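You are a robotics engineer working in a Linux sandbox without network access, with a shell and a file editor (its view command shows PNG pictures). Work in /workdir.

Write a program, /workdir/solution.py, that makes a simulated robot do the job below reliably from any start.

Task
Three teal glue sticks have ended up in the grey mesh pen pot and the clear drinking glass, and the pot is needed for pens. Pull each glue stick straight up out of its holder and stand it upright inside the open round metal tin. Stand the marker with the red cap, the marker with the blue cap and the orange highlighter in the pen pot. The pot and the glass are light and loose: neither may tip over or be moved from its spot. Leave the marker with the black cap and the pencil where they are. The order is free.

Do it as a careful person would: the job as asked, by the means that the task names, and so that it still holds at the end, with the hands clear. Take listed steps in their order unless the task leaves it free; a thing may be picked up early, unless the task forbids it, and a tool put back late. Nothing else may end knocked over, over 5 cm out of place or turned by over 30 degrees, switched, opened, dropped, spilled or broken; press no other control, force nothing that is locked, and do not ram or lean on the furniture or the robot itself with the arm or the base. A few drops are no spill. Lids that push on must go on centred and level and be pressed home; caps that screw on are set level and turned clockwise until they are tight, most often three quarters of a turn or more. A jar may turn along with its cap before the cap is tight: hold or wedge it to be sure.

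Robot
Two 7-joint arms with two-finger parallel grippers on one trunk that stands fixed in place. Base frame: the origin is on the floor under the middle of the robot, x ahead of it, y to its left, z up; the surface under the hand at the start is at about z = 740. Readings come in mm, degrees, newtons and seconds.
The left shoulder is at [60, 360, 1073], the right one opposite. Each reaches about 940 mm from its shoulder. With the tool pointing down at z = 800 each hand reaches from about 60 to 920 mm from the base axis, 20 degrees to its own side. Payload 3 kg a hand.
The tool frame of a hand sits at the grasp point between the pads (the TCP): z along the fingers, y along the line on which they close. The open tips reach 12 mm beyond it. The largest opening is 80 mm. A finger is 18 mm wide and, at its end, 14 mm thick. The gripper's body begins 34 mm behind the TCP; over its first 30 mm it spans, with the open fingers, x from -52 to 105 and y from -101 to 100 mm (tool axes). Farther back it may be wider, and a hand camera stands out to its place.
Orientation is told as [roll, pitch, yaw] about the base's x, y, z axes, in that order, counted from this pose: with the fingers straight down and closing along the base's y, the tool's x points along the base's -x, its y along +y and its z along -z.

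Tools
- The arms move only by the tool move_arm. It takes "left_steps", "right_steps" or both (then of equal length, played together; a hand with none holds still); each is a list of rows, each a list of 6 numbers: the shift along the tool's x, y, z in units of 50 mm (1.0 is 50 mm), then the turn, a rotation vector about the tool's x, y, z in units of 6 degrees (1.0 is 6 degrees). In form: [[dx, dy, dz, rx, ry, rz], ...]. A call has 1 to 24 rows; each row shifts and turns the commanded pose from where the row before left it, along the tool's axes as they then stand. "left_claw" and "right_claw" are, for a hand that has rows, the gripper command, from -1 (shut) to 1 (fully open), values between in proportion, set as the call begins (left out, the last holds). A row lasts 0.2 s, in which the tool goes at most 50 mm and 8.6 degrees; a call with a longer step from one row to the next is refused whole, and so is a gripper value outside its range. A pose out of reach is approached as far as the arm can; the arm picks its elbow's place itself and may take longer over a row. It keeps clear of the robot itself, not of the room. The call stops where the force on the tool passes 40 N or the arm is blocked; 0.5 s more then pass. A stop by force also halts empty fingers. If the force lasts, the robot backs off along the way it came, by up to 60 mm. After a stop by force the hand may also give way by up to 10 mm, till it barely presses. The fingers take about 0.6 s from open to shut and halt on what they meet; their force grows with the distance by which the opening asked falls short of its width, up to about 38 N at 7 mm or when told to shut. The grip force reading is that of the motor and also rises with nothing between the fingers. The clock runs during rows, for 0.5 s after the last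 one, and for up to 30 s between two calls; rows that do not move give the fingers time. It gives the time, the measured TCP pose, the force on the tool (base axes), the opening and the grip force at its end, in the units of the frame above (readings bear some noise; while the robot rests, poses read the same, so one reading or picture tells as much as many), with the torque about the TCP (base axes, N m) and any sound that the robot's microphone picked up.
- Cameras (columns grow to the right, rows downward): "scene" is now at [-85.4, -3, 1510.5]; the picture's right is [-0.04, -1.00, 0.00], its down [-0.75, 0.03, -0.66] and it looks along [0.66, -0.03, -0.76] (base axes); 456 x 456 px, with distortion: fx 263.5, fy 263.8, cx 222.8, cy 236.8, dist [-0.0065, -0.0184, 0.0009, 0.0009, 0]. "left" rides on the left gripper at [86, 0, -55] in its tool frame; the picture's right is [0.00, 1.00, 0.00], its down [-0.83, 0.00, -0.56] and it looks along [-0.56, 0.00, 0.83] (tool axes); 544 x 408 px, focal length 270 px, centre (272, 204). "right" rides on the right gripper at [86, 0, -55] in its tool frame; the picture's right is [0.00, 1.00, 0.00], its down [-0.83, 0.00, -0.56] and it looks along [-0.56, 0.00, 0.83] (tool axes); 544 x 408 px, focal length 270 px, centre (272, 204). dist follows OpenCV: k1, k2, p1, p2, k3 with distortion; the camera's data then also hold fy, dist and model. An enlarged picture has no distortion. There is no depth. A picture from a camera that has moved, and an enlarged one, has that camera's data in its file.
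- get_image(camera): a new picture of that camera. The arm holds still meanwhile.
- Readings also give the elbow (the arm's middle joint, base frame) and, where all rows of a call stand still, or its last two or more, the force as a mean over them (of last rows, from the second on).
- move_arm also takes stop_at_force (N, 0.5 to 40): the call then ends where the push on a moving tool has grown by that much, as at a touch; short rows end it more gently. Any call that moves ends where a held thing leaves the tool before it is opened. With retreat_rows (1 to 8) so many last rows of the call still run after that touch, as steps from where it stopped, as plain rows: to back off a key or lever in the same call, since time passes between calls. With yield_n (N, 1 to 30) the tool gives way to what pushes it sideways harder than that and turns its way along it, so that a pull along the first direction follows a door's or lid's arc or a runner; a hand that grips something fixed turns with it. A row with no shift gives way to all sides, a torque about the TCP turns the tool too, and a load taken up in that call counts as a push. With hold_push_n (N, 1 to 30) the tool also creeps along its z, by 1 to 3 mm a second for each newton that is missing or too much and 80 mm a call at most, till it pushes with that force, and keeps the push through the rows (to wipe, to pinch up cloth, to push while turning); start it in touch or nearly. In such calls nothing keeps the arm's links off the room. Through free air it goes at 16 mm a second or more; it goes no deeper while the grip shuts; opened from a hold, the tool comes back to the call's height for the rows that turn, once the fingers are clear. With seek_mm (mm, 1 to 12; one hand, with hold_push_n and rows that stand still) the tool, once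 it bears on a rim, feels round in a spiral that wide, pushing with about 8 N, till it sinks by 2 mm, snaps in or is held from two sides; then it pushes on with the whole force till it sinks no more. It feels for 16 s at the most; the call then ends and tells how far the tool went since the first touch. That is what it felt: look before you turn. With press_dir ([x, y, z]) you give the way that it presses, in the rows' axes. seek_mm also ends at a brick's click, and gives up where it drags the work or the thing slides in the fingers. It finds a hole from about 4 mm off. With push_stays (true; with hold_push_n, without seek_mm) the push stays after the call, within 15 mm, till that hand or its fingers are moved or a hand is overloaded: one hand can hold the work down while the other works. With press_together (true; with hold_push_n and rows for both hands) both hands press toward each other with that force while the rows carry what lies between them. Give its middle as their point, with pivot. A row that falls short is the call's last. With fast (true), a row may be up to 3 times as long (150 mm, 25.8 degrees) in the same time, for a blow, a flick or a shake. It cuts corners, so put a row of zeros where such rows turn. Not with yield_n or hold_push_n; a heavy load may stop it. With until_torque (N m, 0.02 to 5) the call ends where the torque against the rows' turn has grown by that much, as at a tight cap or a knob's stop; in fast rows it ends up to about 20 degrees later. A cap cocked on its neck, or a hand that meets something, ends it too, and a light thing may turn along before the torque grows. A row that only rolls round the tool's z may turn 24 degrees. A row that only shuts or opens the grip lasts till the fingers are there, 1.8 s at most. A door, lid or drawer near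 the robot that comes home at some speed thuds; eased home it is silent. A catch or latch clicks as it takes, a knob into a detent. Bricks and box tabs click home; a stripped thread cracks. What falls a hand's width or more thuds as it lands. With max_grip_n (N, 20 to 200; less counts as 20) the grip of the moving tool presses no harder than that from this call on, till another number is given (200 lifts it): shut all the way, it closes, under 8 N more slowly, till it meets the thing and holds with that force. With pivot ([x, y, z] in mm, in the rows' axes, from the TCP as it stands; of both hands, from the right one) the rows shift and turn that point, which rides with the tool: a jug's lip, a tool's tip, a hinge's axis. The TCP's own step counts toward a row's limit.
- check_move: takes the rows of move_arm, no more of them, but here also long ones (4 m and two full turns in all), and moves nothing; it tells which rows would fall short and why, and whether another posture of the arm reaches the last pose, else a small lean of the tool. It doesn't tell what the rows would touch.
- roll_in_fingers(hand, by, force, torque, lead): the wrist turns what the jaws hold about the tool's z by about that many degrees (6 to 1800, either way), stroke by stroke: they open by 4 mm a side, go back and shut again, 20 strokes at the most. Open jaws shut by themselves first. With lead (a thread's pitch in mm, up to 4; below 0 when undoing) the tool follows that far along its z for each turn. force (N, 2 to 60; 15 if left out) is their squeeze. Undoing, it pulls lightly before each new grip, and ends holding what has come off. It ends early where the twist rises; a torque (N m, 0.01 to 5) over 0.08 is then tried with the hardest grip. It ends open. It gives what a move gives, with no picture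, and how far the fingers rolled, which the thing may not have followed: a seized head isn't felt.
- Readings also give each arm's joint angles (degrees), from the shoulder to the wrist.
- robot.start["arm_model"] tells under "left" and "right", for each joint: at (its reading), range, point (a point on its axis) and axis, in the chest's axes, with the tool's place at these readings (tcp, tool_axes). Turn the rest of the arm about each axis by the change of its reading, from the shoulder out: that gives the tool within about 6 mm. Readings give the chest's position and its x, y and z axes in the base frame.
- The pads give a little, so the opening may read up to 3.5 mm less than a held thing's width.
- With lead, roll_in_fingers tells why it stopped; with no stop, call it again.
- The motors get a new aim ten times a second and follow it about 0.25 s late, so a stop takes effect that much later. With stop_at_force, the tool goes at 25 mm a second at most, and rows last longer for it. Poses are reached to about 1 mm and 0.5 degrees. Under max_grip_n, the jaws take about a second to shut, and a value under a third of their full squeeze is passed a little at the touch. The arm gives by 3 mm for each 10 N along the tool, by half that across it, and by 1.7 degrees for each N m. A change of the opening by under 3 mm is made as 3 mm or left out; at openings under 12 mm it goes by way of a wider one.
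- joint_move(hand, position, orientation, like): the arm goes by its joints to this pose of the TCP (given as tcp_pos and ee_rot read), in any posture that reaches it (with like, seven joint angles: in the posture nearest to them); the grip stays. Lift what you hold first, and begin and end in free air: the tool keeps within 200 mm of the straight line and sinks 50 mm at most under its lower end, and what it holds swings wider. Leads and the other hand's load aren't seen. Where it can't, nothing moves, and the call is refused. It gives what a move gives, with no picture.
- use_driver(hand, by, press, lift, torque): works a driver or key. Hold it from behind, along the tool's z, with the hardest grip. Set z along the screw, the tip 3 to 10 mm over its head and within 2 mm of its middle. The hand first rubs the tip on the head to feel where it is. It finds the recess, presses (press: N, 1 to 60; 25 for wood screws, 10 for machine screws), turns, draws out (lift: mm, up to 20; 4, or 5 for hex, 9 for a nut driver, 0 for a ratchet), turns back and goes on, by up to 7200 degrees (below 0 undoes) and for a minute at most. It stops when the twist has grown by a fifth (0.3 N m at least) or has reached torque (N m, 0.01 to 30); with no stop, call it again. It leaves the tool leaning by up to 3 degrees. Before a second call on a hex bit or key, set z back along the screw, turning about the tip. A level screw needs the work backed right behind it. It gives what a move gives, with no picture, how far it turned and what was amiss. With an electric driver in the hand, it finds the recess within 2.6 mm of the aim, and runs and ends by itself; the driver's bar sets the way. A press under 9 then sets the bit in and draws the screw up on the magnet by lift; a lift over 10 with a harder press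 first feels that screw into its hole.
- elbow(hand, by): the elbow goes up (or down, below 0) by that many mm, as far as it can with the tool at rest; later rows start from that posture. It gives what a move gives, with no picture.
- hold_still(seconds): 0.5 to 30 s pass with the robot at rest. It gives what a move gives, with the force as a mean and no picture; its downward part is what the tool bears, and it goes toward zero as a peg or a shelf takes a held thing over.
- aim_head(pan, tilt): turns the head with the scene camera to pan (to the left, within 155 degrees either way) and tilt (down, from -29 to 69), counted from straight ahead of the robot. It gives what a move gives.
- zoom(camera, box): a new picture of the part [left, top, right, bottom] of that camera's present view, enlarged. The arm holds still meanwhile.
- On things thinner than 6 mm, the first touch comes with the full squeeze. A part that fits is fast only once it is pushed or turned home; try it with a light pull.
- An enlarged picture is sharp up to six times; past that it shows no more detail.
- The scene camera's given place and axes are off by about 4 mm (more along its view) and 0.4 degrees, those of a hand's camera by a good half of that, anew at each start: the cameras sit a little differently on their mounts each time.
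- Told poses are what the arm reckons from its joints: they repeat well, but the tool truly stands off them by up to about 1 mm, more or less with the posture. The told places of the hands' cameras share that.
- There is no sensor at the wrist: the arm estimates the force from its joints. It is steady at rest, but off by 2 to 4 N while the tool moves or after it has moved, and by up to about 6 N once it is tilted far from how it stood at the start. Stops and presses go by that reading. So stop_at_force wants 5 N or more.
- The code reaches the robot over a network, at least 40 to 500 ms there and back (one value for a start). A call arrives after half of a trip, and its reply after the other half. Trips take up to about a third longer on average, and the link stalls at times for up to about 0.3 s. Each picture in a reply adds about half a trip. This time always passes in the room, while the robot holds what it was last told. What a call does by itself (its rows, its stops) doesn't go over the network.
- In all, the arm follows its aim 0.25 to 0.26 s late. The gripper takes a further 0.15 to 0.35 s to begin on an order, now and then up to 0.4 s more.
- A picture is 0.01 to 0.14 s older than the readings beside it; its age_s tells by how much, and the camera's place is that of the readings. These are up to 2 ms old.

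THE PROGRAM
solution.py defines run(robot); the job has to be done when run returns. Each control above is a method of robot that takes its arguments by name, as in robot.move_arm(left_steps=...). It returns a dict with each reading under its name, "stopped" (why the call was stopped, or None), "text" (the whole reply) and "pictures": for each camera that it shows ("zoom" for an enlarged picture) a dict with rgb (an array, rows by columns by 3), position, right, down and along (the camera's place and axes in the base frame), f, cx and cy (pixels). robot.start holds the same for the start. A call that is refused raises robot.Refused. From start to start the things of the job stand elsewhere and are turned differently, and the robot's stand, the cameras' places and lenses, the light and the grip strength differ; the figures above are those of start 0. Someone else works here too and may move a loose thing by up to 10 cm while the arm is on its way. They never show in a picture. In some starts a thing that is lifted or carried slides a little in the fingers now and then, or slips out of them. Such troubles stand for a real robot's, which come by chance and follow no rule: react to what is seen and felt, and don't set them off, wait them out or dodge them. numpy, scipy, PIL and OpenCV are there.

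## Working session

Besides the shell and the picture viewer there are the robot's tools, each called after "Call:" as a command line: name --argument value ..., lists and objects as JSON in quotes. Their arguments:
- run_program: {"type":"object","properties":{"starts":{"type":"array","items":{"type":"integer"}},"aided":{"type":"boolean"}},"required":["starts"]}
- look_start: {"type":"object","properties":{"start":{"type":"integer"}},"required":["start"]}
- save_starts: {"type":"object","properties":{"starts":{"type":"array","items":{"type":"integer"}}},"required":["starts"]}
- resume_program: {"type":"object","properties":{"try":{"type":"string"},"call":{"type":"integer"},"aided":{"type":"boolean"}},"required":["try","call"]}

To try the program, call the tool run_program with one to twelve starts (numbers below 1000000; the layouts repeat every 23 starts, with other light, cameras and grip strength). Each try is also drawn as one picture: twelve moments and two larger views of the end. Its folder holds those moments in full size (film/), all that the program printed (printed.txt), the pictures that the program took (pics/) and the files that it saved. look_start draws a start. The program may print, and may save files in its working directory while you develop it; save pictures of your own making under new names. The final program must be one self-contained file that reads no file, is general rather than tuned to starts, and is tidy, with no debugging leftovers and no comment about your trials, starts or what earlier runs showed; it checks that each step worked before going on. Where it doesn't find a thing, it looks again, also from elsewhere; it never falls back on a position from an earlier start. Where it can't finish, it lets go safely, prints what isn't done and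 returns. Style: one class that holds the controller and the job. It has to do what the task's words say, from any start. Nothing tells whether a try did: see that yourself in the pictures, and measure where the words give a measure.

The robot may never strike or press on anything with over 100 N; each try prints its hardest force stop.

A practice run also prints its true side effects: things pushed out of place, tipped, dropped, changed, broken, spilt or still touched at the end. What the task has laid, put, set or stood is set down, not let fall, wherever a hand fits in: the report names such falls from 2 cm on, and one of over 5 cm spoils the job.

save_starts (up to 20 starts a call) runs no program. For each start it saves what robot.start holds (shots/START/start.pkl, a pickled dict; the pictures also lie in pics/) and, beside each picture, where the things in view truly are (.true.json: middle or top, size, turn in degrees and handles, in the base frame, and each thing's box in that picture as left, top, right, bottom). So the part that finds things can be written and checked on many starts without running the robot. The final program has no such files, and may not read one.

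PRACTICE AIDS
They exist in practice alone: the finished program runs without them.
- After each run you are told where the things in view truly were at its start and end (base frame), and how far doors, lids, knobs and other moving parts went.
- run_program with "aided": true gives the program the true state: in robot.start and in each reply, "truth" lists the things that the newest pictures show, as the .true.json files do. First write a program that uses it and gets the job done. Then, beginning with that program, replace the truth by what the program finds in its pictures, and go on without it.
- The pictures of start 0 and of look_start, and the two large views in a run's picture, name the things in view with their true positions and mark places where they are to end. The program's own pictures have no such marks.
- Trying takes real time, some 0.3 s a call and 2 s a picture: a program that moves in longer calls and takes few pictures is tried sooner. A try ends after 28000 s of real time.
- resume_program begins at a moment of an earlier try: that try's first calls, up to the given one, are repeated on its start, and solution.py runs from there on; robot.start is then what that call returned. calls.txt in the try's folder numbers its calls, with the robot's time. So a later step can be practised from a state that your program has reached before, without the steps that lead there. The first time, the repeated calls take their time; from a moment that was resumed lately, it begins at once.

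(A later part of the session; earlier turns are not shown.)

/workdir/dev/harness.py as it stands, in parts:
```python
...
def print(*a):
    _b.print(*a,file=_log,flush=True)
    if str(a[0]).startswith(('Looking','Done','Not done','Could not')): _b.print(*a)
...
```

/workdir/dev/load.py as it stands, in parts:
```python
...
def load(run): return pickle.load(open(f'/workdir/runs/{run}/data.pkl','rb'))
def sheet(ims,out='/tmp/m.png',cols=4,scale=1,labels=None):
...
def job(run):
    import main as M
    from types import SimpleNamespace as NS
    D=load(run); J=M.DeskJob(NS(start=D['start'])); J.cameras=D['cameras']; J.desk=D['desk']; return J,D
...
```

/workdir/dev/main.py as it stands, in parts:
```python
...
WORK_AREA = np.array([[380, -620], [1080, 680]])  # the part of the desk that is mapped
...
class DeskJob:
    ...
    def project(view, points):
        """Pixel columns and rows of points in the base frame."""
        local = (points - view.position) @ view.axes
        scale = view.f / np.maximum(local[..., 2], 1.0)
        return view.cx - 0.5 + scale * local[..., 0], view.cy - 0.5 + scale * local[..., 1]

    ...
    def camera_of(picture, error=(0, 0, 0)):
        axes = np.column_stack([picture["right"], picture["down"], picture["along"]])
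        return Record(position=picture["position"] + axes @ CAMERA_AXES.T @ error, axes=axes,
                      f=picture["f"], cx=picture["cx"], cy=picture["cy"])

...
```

Call:
run_program --starts '[46,47,48,49,50,51,52,53,55,56,57,60]' --aided true

```text
start 46: the program ran to its end; ended at 407 s after 243 calls; force stops 0; side effects: none; picture: runs/019_start46/film.png
truly, at the start (base frame, mm): glue stick middle [725.0, -50.0, 792.0], turned -90.0 degrees; tin top [670.0, -223.0, 744.0], turned -158.0 degrees; glue stick middle [755.0, -50.0, 792.0], turned -90.0 degrees; glue stick middle [730.0, -400.0, 800.0], turned -90.0 degrees; marker pen middle [652.0, 79.0, 749.0], turned -124.0 degrees; pen pot middle [740.0, -50.0, 789.0], turned -90.0 degrees; highlighter middle [599.0, 368.0, 748.0], turned 81.0 degrees; marker pen middle [710.0, 292.0, 749.0], turned 7.0 degrees; tumbler middle [730.0, -400.0, 786.0], turned -90.0 degrees; cable tin middle [670.0, -223.0, 775.0], turned -158.0 degrees; clear cables sticker middle [869.0, -244.0, 740.0], turned -106.0 degrees; backing of the cables sticker middle [872.0, -235.0, 740.0], turned -106.0 degrees
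truly, at the end (base frame, mm): glue stick middle [700.0, -224.0, 792.0], turned -80.0 degrees; tin top [670.0, -223.0, 744.0], turned -158.0 degrees; glue stick middle [655.0, -194.0, 792.0], turned -70.0 degrees; glue stick middle [652.0, -252.0, 792.0], turned -50.0 degrees; marker pen middle [733.0, -67.0, 811.0], turned -86.0 degrees; pen pot middle [740.0, -50.0, 789.0], turned -90.0 degrees; highlighter middle [761.0, -40.0, 805.0], turned -86.0 degrees; marker pen middle [728.0, -33.0, 811.0], turned -57.0 degrees; tumbler middle [730.0, -400.0, 786.0], turned -90.0 degrees; cable tin middle [670.0, -223.0, 775.0], turned -158.0 degrees
truly, parts that move: printer scan button slides from 0 (shut) to 2 (open) mm: -0 at the start, -0 to -0 on the way, -0 at the end; printer test button slides from 0 (shut) to 2 (open) mm: -0 at the start, -0 to -0 on the way, -0 at the end; printer stop button slides from 0 (shut) to 2 (open) mm: -0 at the start, -0 to -0 on the way, -0 at the end; printer paper flap turns from 0 (shut) to 90 (open) degrees: 90 at the start, 90 to 90 on the way, 90 at the end; printer tray extension slides from 0 (shut) to 82 (open) mm: 0 at the start, 0 to 0 on the way, 0 at the end; printer power button slides from 0 (shut) to 2 (open) mm: -0 at the start, -0 to -0 on the way, -0 at the end; printer copy button slides from 0 (shut) to 2 (open) mm: -0 at the start, -0 to -0 on the way, -0 at the end
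Done.

start 47: the program ran to its end; ended at 587 s after 321 calls; force stops 0; side effects: none; picture: runs/019_start47/film.png
truly, at the start (base frame, mm): glue stick middle [675.0, 50.0, 792.0], turned -90.0 degrees; tin top [662.0, -120.0, 744.0], turned 8.0 degrees; glue stick middle [705.0, 50.0, 792.0], turned -90.0 degrees; glue stick middle [680.0, -300.0, 800.0], turned -90.0 degrees; marker pen middle [559.0, 76.0, 749.0], turned -130.0 degrees; pen pot middle [690.0, 50.0, 789.0], turned -90.0 degrees; highlighter middle [649.0, 388.0, 748.0], turned 39.0 degrees; marker pen middle [608.0, 226.0, 749.0], turned 88.0 degrees; tumbler middle [680.0, -300.0, 786.0], turned -90.0 degrees; cable tin middle [662.0, -120.0, 775.0], turned 8.0 degrees; clear hello sticker middle [824.0, 331.0, 740.0], turned -77.0 degrees; backing of the hello sticker middle [822.0, 340.0, 740.0], turned -77.0 degrees; backing of the explore sticker middle [812.0, 178.0, 740.0], turned -97.0 degrees; clear explore sticker middle [811.0, 169.0, 740.0], turned -97.0 degrees; lake photo middle [827.0, -315.0, 740.0], turned -84.0 degrees; clear cables sticker middle [820.0, -144.0, 740.0], turned -106.0 degrees
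truly, at the end (base frame, mm): glue stick middle [693.0, -120.0, 792.0], turned -70.0 degrees; tin top [662.0, -120.0, 744.0], turned 8.0 degrees; glue stick middle [645.0, -94.0, 792.0], turned -130.0 degrees; glue stick middle [645.0, -149.0, 792.0], turned -111.0 degrees; marker pen middle [679.0, 31.0, 811.0], turned -76.0 degrees; pen pot middle [690.0, 50.0, 789.0], turned -90.0 degrees; highlighter middle [676.0, 68.0, 805.0], turned -66.0 degrees; marker pen middle [706.0, 50.0, 811.0], turned -88.0 degrees; tumbler middle [680.0, -300.0, 786.0], turned -90.0 degrees
truly, parts that move: printer copy button slides from 0 (shut) to 2 (open) mm: -0 at the start, -0 to -0 on the way, -0 at the end; printer power button slides from 0 (shut) to 2 (open) mm: -0 at the start, -0 to -0 on the way, -0 at the end; printer scan button slides from 0 (shut) to 2 (open) mm: -0 at the start, -0 to -0 on the way, -0 at the end; printer test button slides from 0 (shut) to 2 (open) mm: -0 at the start, -0 to -0 on the way, -0 at the end; printer stop button slides from 0 (shut) to 2 (open) mm: -0 at the start, -0 to -0 on the way, -0 at the end; printer paper flap turns from 0 (shut) to 90 (open) degrees: 90 at the start, 90 to 90 on the way, 90 at the end
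Looking again: the highlighter is not where it was.
Looking again: the highlighter was put on the desk for a better grip.
Done.

start 48: the program ran to its end; ended at 665 s after 331 calls; force stops 0; side effects: none; picture: runs/019_start48/film.png
truly, at the start (base frame, mm): glue stick middle [725.0, -50.0, 792.0], turned -90.0 degrees; tin top [666.0, -239.0, 744.0], turned 26.0 degrees; glue stick middle [755.0, -50.0, 792.0], turned -90.0 degrees; glue stick middle [730.0, -400.0, 800.0], turned -90.0 degrees; marker pen middle [779.0, 71.0, 749.0], turned -73.0 degrees; pen pot middle [740.0, -50.0, 789.0], turned -90.0 degrees; highlighter middle [682.0, 66.0, 748.0], turned 82.0 degrees; marker pen middle [672.0, 314.0, 749.0], turned -47.0 degrees; tumbler middle [730.0, -400.0, 786.0], turned -90.0 degrees; cable tin middle [666.0, -239.0, 775.0], turned 26.0 degrees; backing of the explore sticker middle [862.0, 78.0, 740.0], turned -97.0 degrees; clear explore sticker middle [861.0, 69.0, 740.0], turned -97.0 degrees; clear hello sticker middle [874.0, 231.0, 740.0], turned -77.0 degrees; backing of the hello sticker middle [872.0, 240.0, 740.0], turned -77.0 degrees; printer copy button middle [944.0, 414.0, 913.0], slid to -0.0 (shut 0.0, open 2.0); printer power button middle [926.0, 436.0, 913.0], slid to -0.0 (shut 0.0, open 2.0)
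truly, at the end (base frame, mm): glue stick middle [698.0, -239.0, 792.0], turned -80.0 degrees; tin top [666.0, -239.0, 744.0], turned 26.0 degrees; glue stick middle [650.0, -210.0, 792.0], turned -80.0 degrees; glue stick middle [650.0, -267.0, 792.0], turned -50.0 degrees; marker pen middle [765.0, -49.0, 811.0], turned -96.0 degrees; pen pot middle [740.0, -50.0, 789.0], turned -90.0 degrees; highlighter middle [731.0, -68.0, 805.0], turned -75.0 degrees; marker pen middle [726.0, -34.0, 811.0], turned -67.0 degrees; tumbler middle [730.0, -400.0, 786.0], turned -90.0 degrees; cable tin middle [666.0, -239.0, 775.0], turned 26.0 degrees
truly, parts that move: printer copy button slides from 0 (shut) to 2 (open) mm: -0 at the start, -0 to -0 on the way, -0 at the end; printer power button slides from 0 (shut) to 2 (open) mm: -0 at the start, -0 to -0 on the way, -0 at the end; printer scan button slides from 0 (shut) to 2 (open) mm: -0 at the start, -0 to -0 on the way, -0 at the end; printer test button slides from 0 (shut) to 2 (open) mm: -0 at the start, -0 to -0 on the way, -0 at the end; printer stop button slides from 0 (shut) to 2 (open) mm: -0 at the start, -0 to -0 on the way, -0 at the end
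Looking again: the blue marker left the fingers.
Looking again: the blue marker left the fingers.
Done.

start 49: the program ran to its end; ended at 573 s after 283 calls; force stops 0; side effects: none; picture: runs/019_start49/film.png
truly, at the start (base frame, mm): glue stick middle [625.0, 0.0, 792.0], turned -90.0 degrees; tin top [600.0, -194.0, 744.0], turned -73.0 degrees; glue stick middle [655.0, 0.0, 792.0], turned -90.0 degrees; glue stick middle [630.0, -350.0, 800.0], turned -90.0 degrees; marker pen middle [516.0, -18.0, 749.0], turned 122.0 degrees; pen pot middle [640.0, 0.0, 789.0], turned -90.0 degrees; highlighter middle [619.0, 134.0, 748.0], turned -159.0 degrees; marker pen middle [662.0, 370.0, 749.0], turned -37.0 degrees; tumbler middle [630.0, -350.0, 786.0], turned -90.0 degrees; cable tin middle [600.0, -194.0, 775.0], turned -73.0 degrees; printer stop button middle [896.0, 399.0, 913.0], slid to -0.0 (shut 0.0, open 2.0); clear hello sticker middle [774.0, 281.0, 740.0], turned -77.0 degrees; backing of the hello sticker middle [772.0, 290.0, 740.0], turned -77.0 degrees; backing of the explore sticker middle [762.0, 128.0, 740.0], turned -97.0 degrees; clear explore sticker middle [761.0, 119.0, 740.0], turned -97.0 degrees
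truly, at the end (base frame, mm): glue stick middle [633.0, -194.0, 792.0], turned -70.0 degrees; tin top [600.0, -194.0, 744.0], turned -73.0 degrees; glue stick middle [583.0, -166.0, 792.0], turned -140.0 degrees; glue stick middle [584.0, -223.0, 792.0], turned -110.0 degrees; marker pen middle [631.0, -19.0, 811.0], turned 178.0 degrees; pen pot middle [640.0, 0.0, 789.0], turned -90.0 degrees; highlighter middle [661.0, 4.0, 805.0], turned -92.0 degrees; marker pen middle [795.0, 403.0, 749.0], turned 109.0 degrees; tumbler middle [630.0, -350.0, 786.0], turned -90.0 degrees; printer power button middle [826.0, 486.0, 913.0], slid to -0.0 (shut 0.0, open 2.0); cable tin middle [600.0, -194.0, 775.0], turned -73.0 degrees; printer copy button middle [844.0, 464.0, 913.0], slid to -0.0 (shut 0.0, open 2.0); printer scan button middle [861.0, 442.0, 913.0], slid to -0.0 (shut 0.0, open 2.0)
truly, parts that move: printer stop button slides from 0 (shut) to 2 (open) mm: -0 at the start, -0 to -0 on the way, -0 at the end; printer power button slides from 0 (shut) to 2 (open) mm: -0 at the start, -0 to -0 on the way, -0 at the end; printer copy button slides from 0 (shut) to 2 (open) mm: -0 at the start, -0 to -0 on the way, -0 at the end; printer scan button slides from 0 (shut) to 2 (open) mm: -0 at the start, -0 to -0 on the way, -0 at the end; printer test button slides from 0 (shut) to 2 (open) mm: -0 at the start, -0 to -0 on the way, -0 at the end
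Looking again: the red marker is not where it was.
Looking again: the blue marker left the fingers.
Not done: blue marker not stood in the pot.

start 50: the program ran to its end; ended at 416 s after 236 calls; force stops 0; side effects: none; picture: runs/019_start50/film.png
truly, at the start (base frame, mm): glue stick middle [675.0, 0.0, 792.0], turned -90.0 degrees; tin top [626.0, -144.0, 744.0], turned -90.0 degrees; glue stick middle [705.0, 0.0, 792.0], turned -90.0 degrees; glue stick middle [680.0, -350.0, 800.0], turned -90.0 degrees; marker pen middle [575.0, -5.0, 749.0], turned 145.0 degrees; pen pot middle [690.0, 0.0, 789.0], turned -90.0 degrees; highlighter middle [537.0, 286.0, 748.0], turned 120.0 degrees; marker pen middle [658.0, 230.0, 749.0], turned 119.0 degrees; tumbler middle [680.0, -350.0, 786.0], turned -90.0 degrees; cable tin middle [626.0, -144.0, 775.0], turned -90.0 degrees
truly, at the end (base frame, mm): glue stick middle [659.0, -144.0, 792.0], turned -70.0 degrees; tin top [626.0, -144.0, 744.0], turned -90.0 degrees; glue stick middle [612.0, -114.0, 792.0], turned -130.0 degrees; glue stick middle [610.0, -172.0, 792.0], turned -60.0 degrees; marker pen middle [683.0, -20.0, 811.0], turned 120.0 degrees; pen pot middle [690.0, 0.0, 789.0], turned -90.0 degrees; highlighter middle [711.0, 5.0, 805.0], turned -93.0 degrees; marker pen middle [680.0, 20.0, 811.0], turned -85.0 degrees; tumbler middle [680.0, -350.0, 786.0], turned -90.0 degrees; cable tin middle [626.0, -144.0, 775.0], turned -90.0 degrees; printer power button middle [876.0, 486.0, 913.0], slid to -0.0 (shut 0.0, open 2.0)
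truly, parts that move: printer power button slides from 0 (shut) to 2 (open) mm: -0 at the start, -0 to -0 on the way, -0 at the end; printer copy button slides from 0 (shut) to 2 (open) mm: -0 at the start, -0 to -0 on the way, -0 at the end; printer stop button slides from 0 (shut) to 2 (open) mm: -0 at the start, -0 to -0 on the way, -0 at the end; printer scan button slides from 0 (shut) to 2 (open) mm: -0 at the start, -0 to -0 on the way, -0 at the end; printer test button slides from 0 (shut) to 2 (open) mm: -0 at the start, -0 to -0 on the way, -0 at the end
Done.

start 51: the program ran to its end; ended at 519 s after 288 calls; force stops 0; side effects: none; picture: runs/019_start51/film.png
truly, at the start (base frame, mm): glue stick middle [725.0, -50.0, 792.0], turned -90.0 degrees; tin top [664.0, -194.0, 744.0], turned 82.0 degrees; glue stick middle [755.0, -50.0, 792.0], turned -90.0 degrees; glue stick middle [730.0, -400.0, 800.0], turned -90.0 degrees; marker pen middle [598.0, -21.0, 749.0], turned -123.0 degrees; pen pot middle [740.0, -50.0, 789.0], turned -90.0 degrees; highlighter middle [612.0, 170.0, 748.0], turned -99.0 degrees; marker pen middle [663.0, 367.0, 749.0], turned -90.0 degrees; tumbler middle [730.0, -400.0, 786.0], turned -90.0 degrees; cable tin middle [664.0, -194.0, 775.0], turned 82.0 degrees
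truly, at the end (base frame, mm): glue stick middle [697.0, -194.0, 792.0], turned -80.0 degrees; tin top [664.0, -194.0, 744.0], turned 82.0 degrees; glue stick middle [648.0, -166.0, 792.0], turned -70.0 degrees; glue stick middle [648.0, -222.0, 792.0], turned -5.0 degrees; marker pen middle [732.0, -69.0, 811.0], turned -76.0 degrees; pen pot middle [740.0, -50.0, 789.0], turned -90.0 degrees; highlighter middle [761.0, -42.0, 805.0], turned -76.0 degrees; marker pen middle [729.0, -32.0, 811.0], turned -74.0 degrees; tumbler middle [730.0, -400.0, 786.0], turned -90.0 degrees; cable tin middle [664.0, -194.0, 775.0], turned 82.0 degrees
truly, parts that move: printer scan button slides from 0 (shut) to 2 (open) mm: -0 at the start, -0 to -0 on the way, -0 at the end; printer test button slides from 0 (shut) to 2 (open) mm: -0 at the start, -0 to -0 on the way, -0 at the end; printer power button slides from 0 (shut) to 2 (open) mm: -0 at the start, -0 to -0 on the way, -0 at the end; printer copy button slides from 0 (shut) to 2 (open) mm: -0 at the start, -0 to -0 on the way, -0 at the end; printer stop button slides from 0 (shut) to 2 (open) mm: -0 at the start, -0 to -0 on the way, -0 at the end; printer paper flap turns from 0 (shut) to 90 (open) degrees: 90 at the start, 90 to 90 on the way, 90 at the end; printer tray extension slides from 0 (shut) to 82 (open) mm: 0 at the start, 0 to 0 on the way, 0 at the end
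Looking again: the red marker was put on the desk for a better grip.
Done.

start 52: the program ran to its end; ended at 615 s after 310 calls; force stops 0; side effects: none; picture: runs/019_start52/film.png
truly, at the start (base frame, mm): glue stick middle [675.0, 0.0, 792.0], turned -90.0 degrees; tin top [614.0, -205.0, 744.0], turned 92.0 degrees; glue stick middle [705.0, 0.0, 792.0], turned -90.0 degrees; glue stick middle [680.0, -350.0, 800.0], turned -90.0 degrees; marker pen middle [557.0, 13.0, 749.0], turned 68.0 degrees; pen pot middle [690.0, 0.0, 789.0], turned -90.0 degrees; highlighter middle [674.0, 394.0, 748.0], turned 35.0 degrees; marker pen middle [728.0, 275.0, 749.0], turned 118.0 degrees; tumbler middle [680.0, -350.0, 786.0], turned -90.0 degrees; cable tin middle [614.0, -205.0, 775.0], turned 92.0 degrees; clear cables sticker middle [819.0, -194.0, 740.0], turned -106.0 degrees; backing of the cables sticker middle [822.0, -185.0, 740.0], turned -106.0 degrees; lake photo middle [827.0, -365.0, 740.0], turned -84.0 degrees; printer power button middle [876.0, 486.0, 913.0], slid to -0.0 (shut 0.0, open 2.0); printer copy button middle [894.0, 464.0, 913.0], slid to -0.0 (shut 0.0, open 2.0); backing of the hello sticker middle [822.0, 290.0, 740.0], turned -77.0 degrees
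truly, at the end (base frame, mm): glue stick middle [648.0, -206.0, 792.0], turned -80.0 degrees; tin top [614.0, -205.0, 744.0], turned 92.0 degrees; glue stick middle [597.0, -177.0, 792.0], turned -130.0 degrees; glue stick middle [599.0, -235.0, 792.0], turned -110.0 degrees; marker pen middle [683.0, -20.0, 811.0], turned -74.0 degrees; pen pot middle [690.0, 0.0, 789.0], turned -90.0 degrees; highlighter middle [675.0, 17.0, 805.0], turned -66.0 degrees; marker pen middle [712.0, 1.0, 811.0], turned -94.0 degrees; tumbler middle [680.0, -350.0, 786.0], turned -90.0 degrees; cable tin middle [614.0, -205.0, 775.0], turned 92.0 degrees
truly, parts that move: printer power button slides from 0 (shut) to 2 (open) mm: -0 at the start, -0 to -0 on the way, -0 at the end; printer copy button slides from 0 (shut) to 2 (open) mm: -0 at the start, -0 to -0 on the way, -0 at the end; printer scan button slides from 0 (shut) to 2 (open) mm: -0 at the start, -0 to -0 on the way, -0 at the end; printer test button slides from 0 (shut) to 2 (open) mm: -0 at the start, -0 to -0 on the way, -0 at the end; printer stop button slides from 0 (shut) to 2 (open) mm: -0 at the start, -0 to -0 on the way, -0 at the end; printer paper flap turns from 0 (shut) to 90 (open) degrees: 90 at the start, 90 to 90 on the way, 90 at the end; printer tray extension slides from 0 (shut) to 82 (open) mm: 0 at the start, 0 to 0 on the way, 0 at the end
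Looking again: the blue marker left the fingers.
Looking again: the highlighter left the fingers.
Done.

start 53: the program ran to its end; ended at 457 s after 233 calls; force stops 0; side effects: none; picture: runs/019_start53/film.png
truly, at the start (base frame, mm): glue stick middle [725.0, 0.0, 792.0], turned -90.0 degrees; tin top [650.0, -193.0, 744.0], turned 107.0 degrees; glue stick middle [755.0, 0.0, 792.0], turned -90.0 degrees; glue stick middle [730.0, -350.0, 800.0], turned -90.0 degrees; marker pen middle [652.0, 53.0, 749.0], turned 72.0 degrees; pen pot middle [740.0, 0.0, 789.0], turned -90.0 degrees; highlighter middle [627.0, 265.0, 748.0], turned -120.0 degrees; marker pen middle [733.0, 233.0, 749.0], turned -69.0 degrees; tumbler middle [730.0, -350.0, 786.0], turned -90.0 degrees; cable tin middle [650.0, -193.0, 775.0], turned 107.0 degrees
truly, at the end (base frame, mm): glue stick middle [685.0, -193.0, 792.0], turned -80.0 degrees; tin top [650.0, -193.0, 744.0], turned 107.0 degrees; glue stick middle [635.0, -164.0, 792.0], turned -170.0 degrees; glue stick middle [635.0, -222.0, 792.0], turned -80.0 degrees; marker pen middle [729.0, -23.0, 811.0], turned -77.0 degrees; pen pot middle [740.0, 0.0, 789.0], turned -90.0 degrees; highlighter middle [763.0, 3.0, 805.0], turned -83.0 degrees; marker pen middle [726.0, 15.0, 811.0], turned -76.0 degrees; tumbler middle [730.0, -350.0, 786.0], turned -90.0 degrees; cable tin middle [650.0, -193.0, 775.0], turned 107.0 degrees
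truly, parts that move: printer test button slides from 0 (shut) to 2 (open) mm: -0 at the start, -0 to -0 on the way, -0 at the end; printer stop button slides from 0 (shut) to 2 (open) mm: -0 at the start, -0 to -0 on the way, -0 at the end; printer power button slides from 0 (shut) to 2 (open) mm: -0 at the start, -0 to -0 on the way, -0 at the end; printer copy button slides from 0 (shut) to 2 (open) mm: -0 at the start, -0 to -0 on the way, -0 at the end; printer scan button slides from 0 (shut) to 2 (open) mm: -0 at the start, -0 to -0 on the way, -0 at the end
Done.

start 55: the program ran to its end; ended at 964 s after 503 calls; force stops 0; side effects: none; picture: runs/019_start55/film.png
truly, at the start (base frame, mm): glue stick middle [675.0, -50.0, 792.0], turned -90.0 degrees; tin top [662.0, -224.0, 744.0], turned 78.0 degrees; glue stick middle [705.0, -50.0, 792.0], turned -90.0 degrees; glue stick middle [680.0, -400.0, 800.0], turned -90.0 degrees; marker pen middle [561.0, 100.0, 749.0], turned -48.0 degrees; pen pot middle [690.0, -50.0, 789.0], turned -90.0 degrees; highlighter middle [618.0, 251.0, 748.0], turned -51.0 degrees; marker pen middle [701.0, 165.0, 749.0], turned -96.0 degrees; tumbler middle [680.0, -400.0, 786.0], turned -90.0 degrees; cable tin middle [662.0, -224.0, 775.0], turned 78.0 degrees
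truly, at the end (base frame, mm): glue stick middle [694.0, -225.0, 792.0], turned -80.0 degrees; tin top [662.0, -224.0, 744.0], turned 78.0 degrees; glue stick middle [645.0, -197.0, 792.0], turned -70.0 degrees; glue stick middle [645.0, -254.0, 792.0], turned 39.0 degrees; marker pen middle [677.0, -72.0, 811.0], turned -77.0 degrees; pen pot middle [690.0, -50.0, 789.0], turned -90.0 degrees; highlighter middle [711.0, -49.0, 805.0], turned -93.0 degrees; marker pen middle [678.0, -36.0, 811.0], turned -11.0 degrees; tumbler middle [680.0, -400.0, 786.0], turned -90.0 degrees; cable tin middle [662.0, -224.0, 775.0], turned 78.0 degrees
truly, parts that move: printer power button slides from 0 (shut) to 2 (open) mm: -0 at the start, -0 to -0 on the way, -0 at the end; printer copy button slides from 0 (shut) to 2 (open) mm: -0 at the start, -0 to -0 on the way, -0 at the end; printer scan button slides from 0 (shut) to 2 (open) mm: -0 at the start, -0 to -0 on the way, -0 at the end; printer test button slides from 0 (shut) to 2 (open) mm: -0 at the start, -0 to -0 on the way, -0 at the end; printer stop button slides from 0 (shut) to 2 (open) mm: -0 at the start, -0 to -0 on the way, -0 at the end
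Looking again: the glue stick left the fingers.
Looking again: the highlighter left the fingers.
Looking again: the blue marker left the fingers.
Looking again: the blue marker left the fingers.
Looking again: the blue marker left the fingers.
Looking again: the blue marker left the fingers.
Looking again: the blue marker left the fingers.
Done.

start 56: the program ran to its end; ended at 507 s after 255 calls; force stops 1, the hardest at 40 N; side effects: none; picture: runs/019_start56/film.png
truly, at the start (base frame, mm): glue stick middle [675.0, 0.0, 792.0], turned -90.0 degrees; tin top [646.0, -215.0, 744.0], turned 91.0 degrees; glue stick middle [705.0, 0.0, 792.0], turned -90.0 degrees; glue stick middle [680.0, -350.0, 800.0], turned -90.0 degrees; marker pen middle [576.0, -91.0, 749.0], turned 1.0 degrees; pen pot middle [690.0, 0.0, 789.0], turned -90.0 degrees; highlighter middle [608.0, 266.0, 748.0], turned -118.0 degrees; marker pen middle [734.0, 429.0, 749.0], turned 113.0 degrees; tumbler middle [680.0, -350.0, 786.0], turned -90.0 degrees; cable tin middle [646.0, -215.0, 775.0], turned 91.0 degrees; lake photo middle [827.0, -365.0, 740.0], turned -84.0 degrees; clear cables sticker middle [819.0, -194.0, 740.0], turned -106.0 degrees; backing of the cables sticker middle [822.0, -185.0, 740.0], turned -106.0 degrees; backing of the explore sticker middle [812.0, 128.0, 740.0], turned -97.0 degrees; clear explore sticker middle [811.0, 119.0, 740.0], turned -97.0 degrees; printer copy button middle [894.0, 464.0, 913.0], slid to -0.0 (shut 0.0, open 2.0)
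truly, at the end (base frame, mm): glue stick middle [680.0, -216.0, 792.0], turned -80.0 degrees; tin top [646.0, -215.0, 744.0], turned 91.0 degrees; glue stick middle [629.0, -188.0, 792.0], turned -70.0 degrees; glue stick middle [630.0, -245.0, 792.0], turned -110.0 degrees; marker pen middle [681.0, -17.0, 811.0], turned -86.0 degrees; pen pot middle [690.0, 0.0, 789.0], turned -90.0 degrees; highlighter middle [712.0, 2.0, 805.0], turned -83.0 degrees; marker pen middle [676.0, 15.0, 811.0], turned -75.0 degrees; tumbler middle [680.0, -350.0, 786.0], turned -90.0 degrees; cable tin middle [646.0, -215.0, 775.0], turned 91.0 degrees
truly, parts that move: printer copy button slides from 0 (shut) to 2 (open) mm: -0 at the start, -0 to -0 on the way, -0 at the end; printer power button slides from 0 (shut) to 2 (open) mm: -0 at the start, -0 to -0 on the way, -0 at the end; printer stop button slides from 0 (shut) to 2 (open) mm: -0 at the start, -0 to -0 on the way, -0 at the end; printer paper flap turns from 0 (shut) to 90 (open) degrees: 90 at the start, 90 to 90 on the way, 90 at the end; printer scanner unit turns from 0 (shut) to 62 (open) degrees: -0 at the start, -0 to -0 on the way, -0 at the end; scanner lid turns from 0 (shut) to 100 (open) degrees: -0 at the start, -0 to -0 on the way, -0 at the end; printer scan button slides from 0 (shut) to 2 (open) mm: -0 at the start, -0 to -0 on the way, -0 at the end; printer test button slides from 0 (shut) to 2 (open) mm: -0 at the start, -0 to -0 on the way, -0 at the end
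Looking again: the left hand fell short: stopped in row 24 (left hand): the force on the tool passed its limit at 40 N (the readings are from after the stop); the commanded pose is now the measured one.
Done.

start 57: the program ran to its end; ended at 526 s after 232 calls; force stops 0; side effects: none; picture: runs/019_start57/film.png
truly, at the start (base frame, mm): glue stick middle [625.0, 50.0, 792.0], turned -90.0 degrees; tin top [553.0, -110.0, 744.0], turned -100.0 degrees; glue stick middle [655.0, 50.0, 792.0], turned -90.0 degrees; glue stick middle [630.0, -300.0, 800.0], turned -90.0 degrees; marker pen middle [576.0, 243.0, 749.0], turned -151.0 degrees; pen pot middle [640.0, 50.0, 789.0], turned -90.0 degrees; highlighter middle [647.0, 449.0, 748.0], turned -49.0 degrees; marker pen middle [702.0, 295.0, 749.0], turned -90.0 degrees; tumbler middle [630.0, -300.0, 786.0], turned -90.0 degrees; printer scan button middle [861.0, 492.0, 913.0], slid to -0.0 (shut 0.0, open 2.0); printer test button middle [878.0, 470.0, 913.0], slid to -0.0 (shut 0.0, open 2.0); printer stop button middle [896.0, 448.0, 913.0], slid to -0.0 (shut 0.0, open 2.0); cable tin middle [553.0, -110.0, 775.0], turned -100.0 degrees; backing of the hello sticker middle [772.0, 340.0, 740.0], turned -77.0 degrees; clear hello sticker middle [774.0, 331.0, 740.0], turned -77.0 degrees; clear cables sticker middle [769.0, -144.0, 740.0], turned -106.0 degrees
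truly, at the end (base frame, mm): glue stick middle [586.0, -110.0, 792.0], turned -130.0 degrees; tin top [553.0, -110.0, 744.0], turned -100.0 degrees; glue stick middle [538.0, -82.0, 792.0], turned -130.0 degrees; glue stick middle [536.0, -137.0, 792.0], turned 10.0 degrees; marker pen middle [632.0, 30.0, 811.0], turned -85.0 degrees; pen pot middle [640.0, 50.0, 789.0], turned -90.0 degrees; highlighter middle [628.0, 67.0, 805.0], turned -75.0 degrees; marker pen middle [659.0, 49.0, 811.0], turned -86.0 degrees; tumbler middle [630.0, -300.0, 786.0], turned -90.0 degrees; printer copy button middle [844.0, 514.0, 913.0], slid to -0.0 (shut 0.0, open 2.0); printer scan button middle [861.0, 492.0, 913.0], slid to -0.0 (shut 0.0, open 2.0); cable tin middle [553.0, -110.0, 775.0], turned -100.0 degrees; printer test button middle [878.0, 470.0, 913.0], slid to -0.0 (shut 0.0, open 2.0)
truly, parts that move: printer scan button slides from 0 (shut) to 2 (open) mm: -0 at the start, -0 to -0 on the way, -0 at the end; printer test button slides from 0 (shut) to 2 (open) mm: -0 at the start, -0 to -0 on the way, -0 at the end; printer stop button slides from 0 (shut) to 2 (open) mm: -0 at the start, -0 to -0 on the way, -0 at the end; printer copy button slides from 0 (shut) to 2 (open) mm: -0 at the start, -0 to -0 on the way, -0 at the end; printer power button slides from 0 (shut) to 2 (open) mm: -0 at the start, -0 to -0 on the way, -0 at the end
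Done.

start 60: the program ran to its end; ended at 401 s after 230 calls; force stops 0; side effects: none; picture: runs/019_start60/film.png
truly, at the start (base frame, mm): glue stick middle [675.0, 0.0, 792.0], turned -90.0 degrees; tin top [665.0, -189.0, 744.0], turned 178.0 degrees; glue stick middle [705.0, 0.0, 792.0], turned -90.0 degrees; glue stick middle [680.0, -350.0, 800.0], turned -90.0 degrees; marker pen middle [550.0, 82.0, 749.0], turned -70.0 degrees; pen pot middle [690.0, 0.0, 789.0], turned -90.0 degrees; highlighter middle [661.0, 170.0, 748.0], turned 64.0 degrees; marker pen middle [695.0, 385.0, 749.0], turned 104.0 degrees; tumbler middle [680.0, -350.0, 786.0], turned -90.0 degrees; cable tin middle [665.0, -189.0, 775.0], turned 178.0 degrees; clear cables sticker middle [819.0, -194.0, 740.0], turned -106.0 degrees; backing of the cables sticker middle [822.0, -185.0, 740.0], turned -106.0 degrees; lake photo middle [827.0, -365.0, 740.0], turned -84.0 degrees
truly, at the end (base frame, mm): glue stick middle [697.0, -189.0, 792.0], turned -70.0 degrees; tin top [665.0, -189.0, 744.0], turned 178.0 degrees; glue stick middle [648.0, -161.0, 792.0], turned -70.0 degrees; glue stick middle [647.0, -218.0, 792.0], turned -50.0 degrees; marker pen middle [679.0, -24.0, 811.0], turned 124.0 degrees; pen pot middle [690.0, 0.0, 789.0], turned -90.0 degrees; highlighter middle [712.0, 3.0, 805.0], turned -76.0 degrees; marker pen middle [680.0, 19.0, 811.0], turned -86.0 degrees; tumbler middle [680.0, -350.0, 786.0], turned -90.0 degrees; cable tin middle [665.0, -189.0, 775.0], turned 178.0 degrees; printer power button middle [876.0, 486.0, 913.0], slid to -0.0 (shut 0.0, open 2.0)
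truly, parts that move: printer power button slides from 0 (shut) to 2 (open) mm: -0 at the start, -0 to -0 on the way, -0 at the end; printer copy button slides from 0 (shut) to 2 (open) mm: -0 at the start, -0 to -0 on the way, -0 at the end; printer stop button slides from 0 (shut) to 2 (open) mm: -0 at the start, -0 to -0 on the way, -0 at the end; printer paper flap turns from 0 (shut) to 90 (open) degrees: 90 at the start, 90 to 90 on the way, 90 at the end; printer scan button slides from 0 (shut) to 2 (open) mm: -0 at the start, -0 to -0 on the way, -0 at the end; printer test button slides from 0 (shut) to 2 (open) mm: -0 at the start, -0 to -0 on the way, -0 at the end
Done.
```

```bash
cd /workdir/runs; grep -n -B14 -A12 "passed its limit" 019_start56/log.txt | cut -c1-220 | head -60; echo ======; awk '/FETCH blue/{f=1} f' 019_start49/log.txt | cut -c1-210 | grep -v "^     \(glass\|tin\|pot\) \|inspect\|? tin\|? pot\|? None glue" | head -50
```

```text
80-#155 t285    lowered off [-0.5, -0.3, 0.5] q [21, 45, -24, 105, 51, 62, 26]
81-#157 t288 DELIVER w 15.0
82-     plan ('left', [711.0, 9.7, 855.5], 'yaw -90 pitch -60 open 23.6 gap 5.4 cost 2.3', '', '', 'pot') 0.1s
83-     held high[712.0, 1.0, 948.0] el-90 az-16 e[0.1, -0.8, -0.3] t90/-26 fit [0.5, -1.0, 1.3, 0.0, 0.4] q2.07 moved 1.7 -> high[712.0, 0.0, 949.0] el-90 az46 e[-0.2, -1.6, 0.7] t90/-26
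84-     plan ('left', [709.4, 10.9, 854.5], 'yaw -80 pitch -61 open 23.6 gap 4.4 cost 3.2', '', '', 'pot') 0.0s
85-      #167 t312 left [709.8, 10.8, 855.6] F [0.8, -1.6, 1.9] stopped in row 8 (left hand): the force on the tool changed  
86-#167 t312    lowered off [0.4, -0.1, 1.1] q [3, 47, 23, 94, 78, 37, -130]
87-#169 t316 inspect left pot (-55, 55)
88-     pot [689.4, -0.4] q0.57 d0.3 e [-0.6, -0.4]
89-       ? pot red [679.0, -18.0, 812.0] el-90 az0 q0.54 e[-1.6, -0.9, 0.5] t90/-86
90-       ? pot high[711.0, 2.0, 805.0] el-90 az0 q0.65 e[-1.0, -0.2, 0.0] t90/-84
91-     plan ('left', [749.7, 381.8, 755.9], 'yaw -68 pitch 30 open 41.4 gap 12.0 cost 1.9', (-1, 30), None, '') 0.0s
92-#174 t324 FETCH blue[731.0, 427.0, 749.0] el0 az112 q0.73 e[-2.7, -2.3, -0.3] t0/113
93-      #175 t332 left [749.4, 382.4, 863.4] F [0.4, -2.7, 0.4] stopped in row 24 (left hand): the force on the tool passed  
94:Looking again: the left hand fell short: stopped in row 24 (left hand): the force on the tool passed its limit at 40 N (the readings are from after the stop); the commanded pose is now the measured one.
95-#178 t339 SURVEY
96-       ? None blue[732.0, 427.0, 749.0] el0 az112 q0.81 e[-2.4, -2.5, -0.3] t0/113
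97-#186 t353 inspect right glass (-55, 55)
98-     glass [678.4, -350.0] q0.70 d0.5 e [-1.6, 0.0]
99-#191 t367 inspect right tin (-55, 55)
100-     tin [645.3, -215.4] q0.68 d0.3 e [-0.7, -0.4]
101-       ? tin glue[679.0, -216.0, 792.0] el90 az0 q0.49 e[-1.0, -0.3, 0.5] t0/-80
102-       ? tin glue[629.0, -245.0, 792.0] el90 az0 q0.44 e[-1.5, -0.1, 0.5] t0/-110
103-       ? tin glue[627.0, -187.0, 792.0] el90 az0 q0.43 e[-1.7, 0.6, 0.5] t0/-70
104-#195 t375 inspect right pot (-55, 55)
105-     pot [689.2, -0.4] q0.66 d0.9 e [-0.8, -0.4]
106-       ? pot red [679.0, -18.0, 812.0] el-90 az0 q0.48 e[-1.8, -0.7, 0.5] t90/-86
======
#202 t401 FETCH blue[664.0, 371.0, 749.0] el0 az-38 q0.84 e[2.1, 0.6, -0.3] t0/-37
     refit blue[663.0, 371.0, 749.0] el0 az-37 q0.80 e[1.1, 0.8, -0.3] t0/-37
     plan ('left', [701.7, 341.4, 755.9], 'yaw -37 pitch 30 open 41.4 gap 12.0 cost 1.0', (1, 30), None, '') 0.0s
#211 t417    lowered off [-0.5, -0.3, -0.1] q [3, 57, 4, 75, -20, 75, -22]
      #213 t421 left [701.0, 341.6, 899.8] F [-2.3, -0.3, 1.4] stopped in row 11 (left hand): the held thing left the tool; 
Looking again: the blue marker left the fingers.
#216 t426 SURVEY
       ? None blue[798.0, 403.0, 749.0] el0 az107 q0.66 e[2.9, 0.0, -0.3] t179/109
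     plan None 0.0s
     plan None 0.0s
#237 t470 SURVEY
       ? None blue[799.0, 403.0, 749.0] el0 az109 q0.66 e[3.5, 0.3, -0.3] t179/109
     plan None 0.0s
     plan None 0.0s
#259 t517 SURVEY
       ? None blue[798.0, 402.0, 749.0] el0 az109 q0.65 e[2.5, -0.7, -0.3] t179/109
     plan None 0.0s
     plan None 0.0s
Not done: blue marker not stood in the pot.
#283 t572 END lowest elbow [368.0, -447.8, 1136.9]
```

```bash
cd /workdir/dev; ls ../runs/019_start56/film/; python3 - <<'E'
from load import *
import main as M
ims=[]
for run,n0 in (('019_start56',178),('019_start49',216)):
    J,D=job(run)
    S=[d for d in D['shots'] if d['n']>n0 and d['tag']=='survey']
    ims.append(S[0]['pic']['rgb'])
    c=D['desk']['clutter']
    im=np.zeros((*c.shape,3),np.uint8); im[D['desk']['lit']]=(120,120,120); im[D['desk']['bare']]=(184,160,102); im[c<=0]=(255,0,0)
    for x in range(400,1080,100): im[(x-380)//2,::6]=(0,0,255)
    for y in range(-600,680,100): im[::6,(y+620)//2]=(0,0,255)
    ims.append(im[::-1,::-1])
sheet(ims,cols=2)
E
```

```text
00_0s.png
01_28s.png
02_53s.png
03_78s.png
04_105s.png
05_134s.png
06_163s.png
07_207s.png
08_265s.png
09_327s.png
10_415s.png
11_507s.png
```

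View /tmp/m.png

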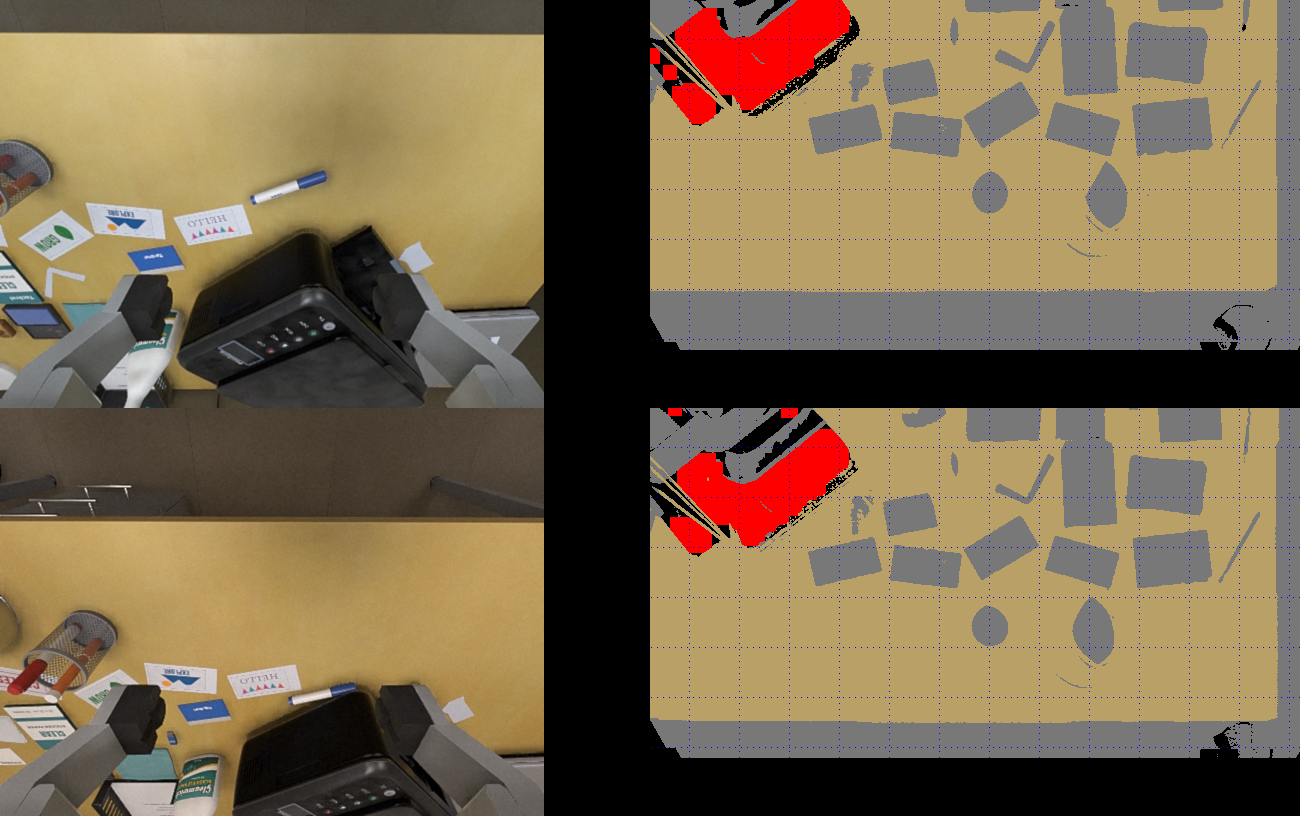

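```bash
cd /workdir/dev; python3 - <<'E'
from load import *
D=load('019_start56')
for l in D['log']:
    if 168<=l[0]<=178 or 198<=l[0]<=215: print(l)
E
sed -n 106,125p ../runs/019_start56/log.txt | cut -c1-200; sed -n 172,177p ../runs/019_start56/calls.txt | cut -c1-400
```

```text
(168, 313.6, 'left', [709.8, 10.8, 855.5], [0.4, -60.7, -80.4], 23.9, [0.8, -1.7, 1.6], [3, 47, 23, 94, 78, 37, -130], None, [341.1, 315.1, 1232.9])
(169, 315.9, 'left', [710.0, 10.5, 964.3], [0.4, -60.6, -80.3], 23.9, [1.4, -0.7, -0.4], [2, 35, 23, 99, 73, 40, -119], None, [301.9, 318.8, 1289.0])
(170, 320.8, 'left', [699.5, 55.6, 965.3], [-0.2, 0.0, -27.3], 23.9, [1.6, -2.5, 0.7], [40, 35, -18, 85, 12, 61, -9], None, [266.0, 221.9, 1285.1])
(172, 324.4, 'left', [699.1, -56.1, 964.7], [0.0, 0.1, 27.6], 23.9, [-0.5, -1.2, 0.3], [47, 49, -23, 64, 18, 71, 53], None, [279.0, 171.1, 1223.9])
(175, 332.4, 'left', [749.4, 382.4, 863.4], [-0.2, 29.8, -67.6], 23.9, [0.4, -2.7, 0.4], [22, 50, -25, 78, -8, 68, -60], 'stopped in row 24 (left hand): the force on the tool passed its limit at 40 N (the readings are from after the stop); the commanded pose is now the measured one', [341.9, 280.9, 1217.0])
(176, 335.5, 'left', [749.8, 381.9, 1024.1], [-0.1, 30.1, -67.5], 23.9, [-0.2, -1.6, 0.5], [23, 40, -26, 72, -11, 84, -64], None, [313.9, 292.1, 1267.0])
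(177, 337.2, 'left', [749.9, 381.8, 1024.0], [-0.1, 30.2, -67.5], 79.8, [-0.1, -1.6, 0.2], [23, 40, -26, 72, -11, 84, -64], None, [313.9, 292.1, 1267.0])
(178, 338.7, 'right', [480.0, -390.5, 1098.8], [-0.1, -28.2, 59.5], 80.0, [-1.0, -1.6, 1.5], [16, -32, -27, 148, 16, 51, -77], None, [-30.1, -425.1, 1379.9])
(198, 384.4, 'right', [697.8, 54.5, 965.4], [0.2, 0.1, -27.3], 80.0, [0.3, -0.6, -0.8], [33, 46, 0, 65, 1, 69, 60], None, [297.9, -204.0, 1234.0])
(200, 390.2, 'right', [479.8, -391.2, 1097.8], [0.1, -0.2, 0.2], 80.0, [0.4, -1.2, -0.6], [15, -24, -17, 139, -8, 65, 2], None, [8.9, -399.0, 1393.2])
(202, 396.0, 'left', [713.3, 471.7, 848.8], [-0.2, 29.8, 112.4], 79.8, [1.5, -0.8, -0.9], [0, 38, -17, 101, 54, 52, 60], None, [316.1, 385.1, 1273.9])
(203, 397.1, 'left', [713.1, 471.6, 810.9], [-0.2, 29.8, 112.4], 79.8, [1.6, -1.1, -1.5], [-1, 42, -16, 100, 57, 50, 58], None, [329.9, 387.9, 1253.9])
(206, 399.1, 'left', [713.2, 471.4, 811.1], [-0.2, 29.8, 112.4], 40.9, [1.9, -0.5, -1.1], [-1, 42, -16, 100, 57, 50, 58], None, [329.9, 387.9, 1253.9])
(207, 400.4, 'left', [713.3, 473.6, 788.2], [-0.2, 29.8, 112.9], 40.9, [1.6, -0.1, -1.2], [-2, 45, -15, 98, 58, 48, 57], None, [338.0, 391.0, 1241.0])
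(208, 401.5, 'left', [714.3, 472.5, 788.2], [-0.2, 29.8, 112.9], 40.9, [0.9, -1.5, -2.6], [-2, 45, -15, 98, 58, 48, 57], None, [339.1, 391.2, 1241.0])
(209, 402.6, 'left', [714.4, 473.5, 787.2], [-0.2, 29.8, 112.9], 40.9, [2.5, -0.8, -0.9], [-2, 45, -15, 98, 58, 48, 57], None, [338.8, 390.8, 1240.0])
(210, 404.6, 'left', [714.0, 473.5, 760.9], [-0.2, 29.8, 112.9], 40.9, [0.5, -0.9, -1.8], [-3, 48, -14, 97, 59, 47, 55], None, [347.9, 394.0, 1224.0])
(211, 406.5, 'left', [713.8, 473.3, 755.6], [-0.2, 29.8, 112.9], 40.9, [0.6, 0.9, -0.9], [-3, 49, -13, 96, 60, 47, 55], None, [349.0, 393.9, 1220.0])
(212, 407.8, 'left', [713.8, 473.3, 755.6], [-0.2, 29.8, 112.9], 19.3, [0.6, 0.8, -1.0], [-3, 49, -13, 96, 60, 47, 55], None, [349.1, 394.0, 1220.9])
(213, 409.3, 'left', [713.9, 473.4, 788.9], [-0.2, 29.8, 112.9], 19.3, [1.3, -0.4, -1.0], [-2, 45, -14, 98, 58, 48, 57], None, [338.1, 391.9, 1240.8])
(215, 415.3, 'left', [699.8, 294.9, 919.0], [0.0, -0.1, 31.3], 19.3, [1.0, -0.3, -0.1], [21, 27, -16, 105, 10, 49, 31], None, [268.9, 306.2, 1318.0])
       ? pot red [679.0, -18.0, 812.0] el-90 az0 q0.48 e[-1.8, -0.7, 0.5] t90/-86
       ? pot high[711.0, 2.0, 805.0] el-90 az0 q0.64 e[-0.8, 0.0, 0.0] t90/-84
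     plan ('left', [713.3, 471.4, 755.9], 'yaw 112 pitch 30 open 41.4 gap 12.0 cost 1.8', (1, 30), None, '') 0.0s
#201 t390 FETCH blue[732.0, 427.0, 749.0] el0 az112 q0.81 e[-2.4, -2.5, -0.3] t0/113
     refit blue[733.0, 429.0, 749.0] el0 az113 q0.78 e[-1.3, -0.5, -0.3] t0/113
     plan ('left', [714.0, 473.3, 755.9], 'yaw 113 pitch 30 open 41.4 gap 12.0 cost 1.3', (1, 30), None, '') 0.0s
#211 t406    lowered off [-0.2, 0.0, -0.3] q [-3, 49, -13, 96, 60, 47, 55]
#213 t409 DELIVER w 19.3
     plan ('left', [675.7, 24.0, 860.1], 'yaw -80 pitch -60 open 26.3 gap 6.4 cost 0.8', '', '', 'pot') 0.1s
     held blue[680.0, 16.0, 953.0] el90 az-169 e[1.1, 0.4, 0.9] t90/1 fit [1.8, -1.7, -0.8, -1.6, 0.8] q1.80 moved 3.4 -> blue[679.0, 17.0, 950.0] el88 az-81 e[0.3, 0.9, -1.7] t90/1
     plan ('left', [675.6, 24.8, 861.7], 'yaw -80 pitch -62 open 26.3 gap 6.4 cost 0.8', '', '', 'pot') 0.0s
      #225 t440 left [675.1, 24.9, 860.2] F [1.4, 0.8, 1.4] stopped in row 7 (left hand): the force on the tool changed  
#225 t440    lowered off [-0.5, 0.1, -1.5] q [-17, 50, 45, 104, 68, 26, -132]
#227 t444 inspect left pot (-55, 55)
     pot [689.5, -0.7] q0.51 d0.4 e [-0.5, -0.7]
       ? pot red [679.0, -18.0, 812.0] el-90 az0 q0.50 e[-1.6, -1.1, 0.5] t90/-86
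       ? pot blue[676.0, 14.0, 812.0] el90 az0 q0.63 e[-0.2, -0.7, 0.5] t90/-75
       ? pot high[711.0, 2.0, 805.0] el-90 az0 q0.64 e[-0.9, -0.3, 0.0] t90/-83
      #233 joint_move right [31, -36, -41, 147, 4, 52, -72] -> [-13, -23, 8, 138, 4, 65, -7]
#233 t458 SURVEY
172 324.4 s move_arm
173 324.7 s zoom
174 326.8 s check_move
175 332.4 s move_arm
176 335.5 s move_arm
177 337.2 s move_arm
```

View /workdir/runs/019_start56/film/09_327s.png

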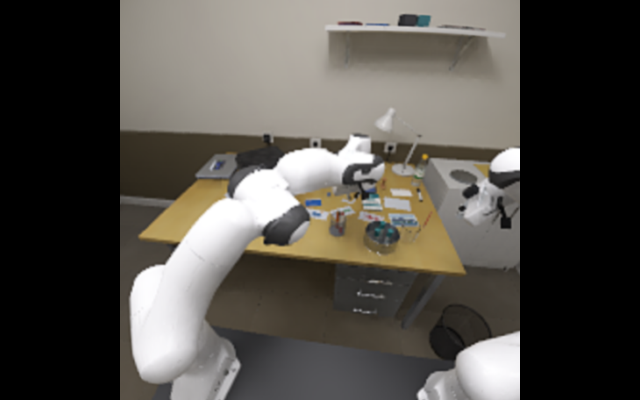

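```bash
cd /workdir/dev; python3 - <<'E'
from load import *
import main as M
J,D=job('019_start56')
S=[d for d in D['shots'] if d['tag']=='survey' and d['hand']=='left']+[d for d in D['shots'] if 201<=d['n']<=206]
ims=[]
for d in [S[0],S[1],S[2],S[4],S[5],S[-1]]:
    v=J.camera_of(d['pic'],J.cameras['left'].error)
    im=np.clip(255*(d['pic']['rgb']/255.)**0.55,0,255).astype(np.uint8)
    k=2; im=cv2.resize(im,None,fx=k,fy=k,interpolation=cv2.INTER_CUBIC)
    c=D['desk']['clutter']<=0
    cs,_=cv2.findContours(c.astype(np.uint8),cv2.RETR_EXTERNAL,cv2.CHAIN_APPROX_NONE)
    for cn in cs:
        P=cn[:,0,::-1]*2.+M.WORK_AREA[0]
        for z,col in ((740,(255,0,0)),(900,(0,255,0))):
            u,w=J.project(v,np.column_stack([P,np.full(len(P),z)]))
            for a,b in zip((u+.5)*k,(w+.5)*k): cv2.circle(im,(int(a),int(b)),0,col,1)
    ims.append(im[-450:,300:950] if d['tag']=='survey' else im[::2,::2][:450,:650]); print(d['pose'][0])
sheet(ims,cols=2)
E
```

```text
[ 499.4  330.2 1079.9]
[ 499.9  109.7 1080.1]
[ 580.2  398.6 1089.2]
[ 440.6  301.2 1050. ]
[ 440.4   90.7 1050. ]
[713.1 471.6 810.9]
```

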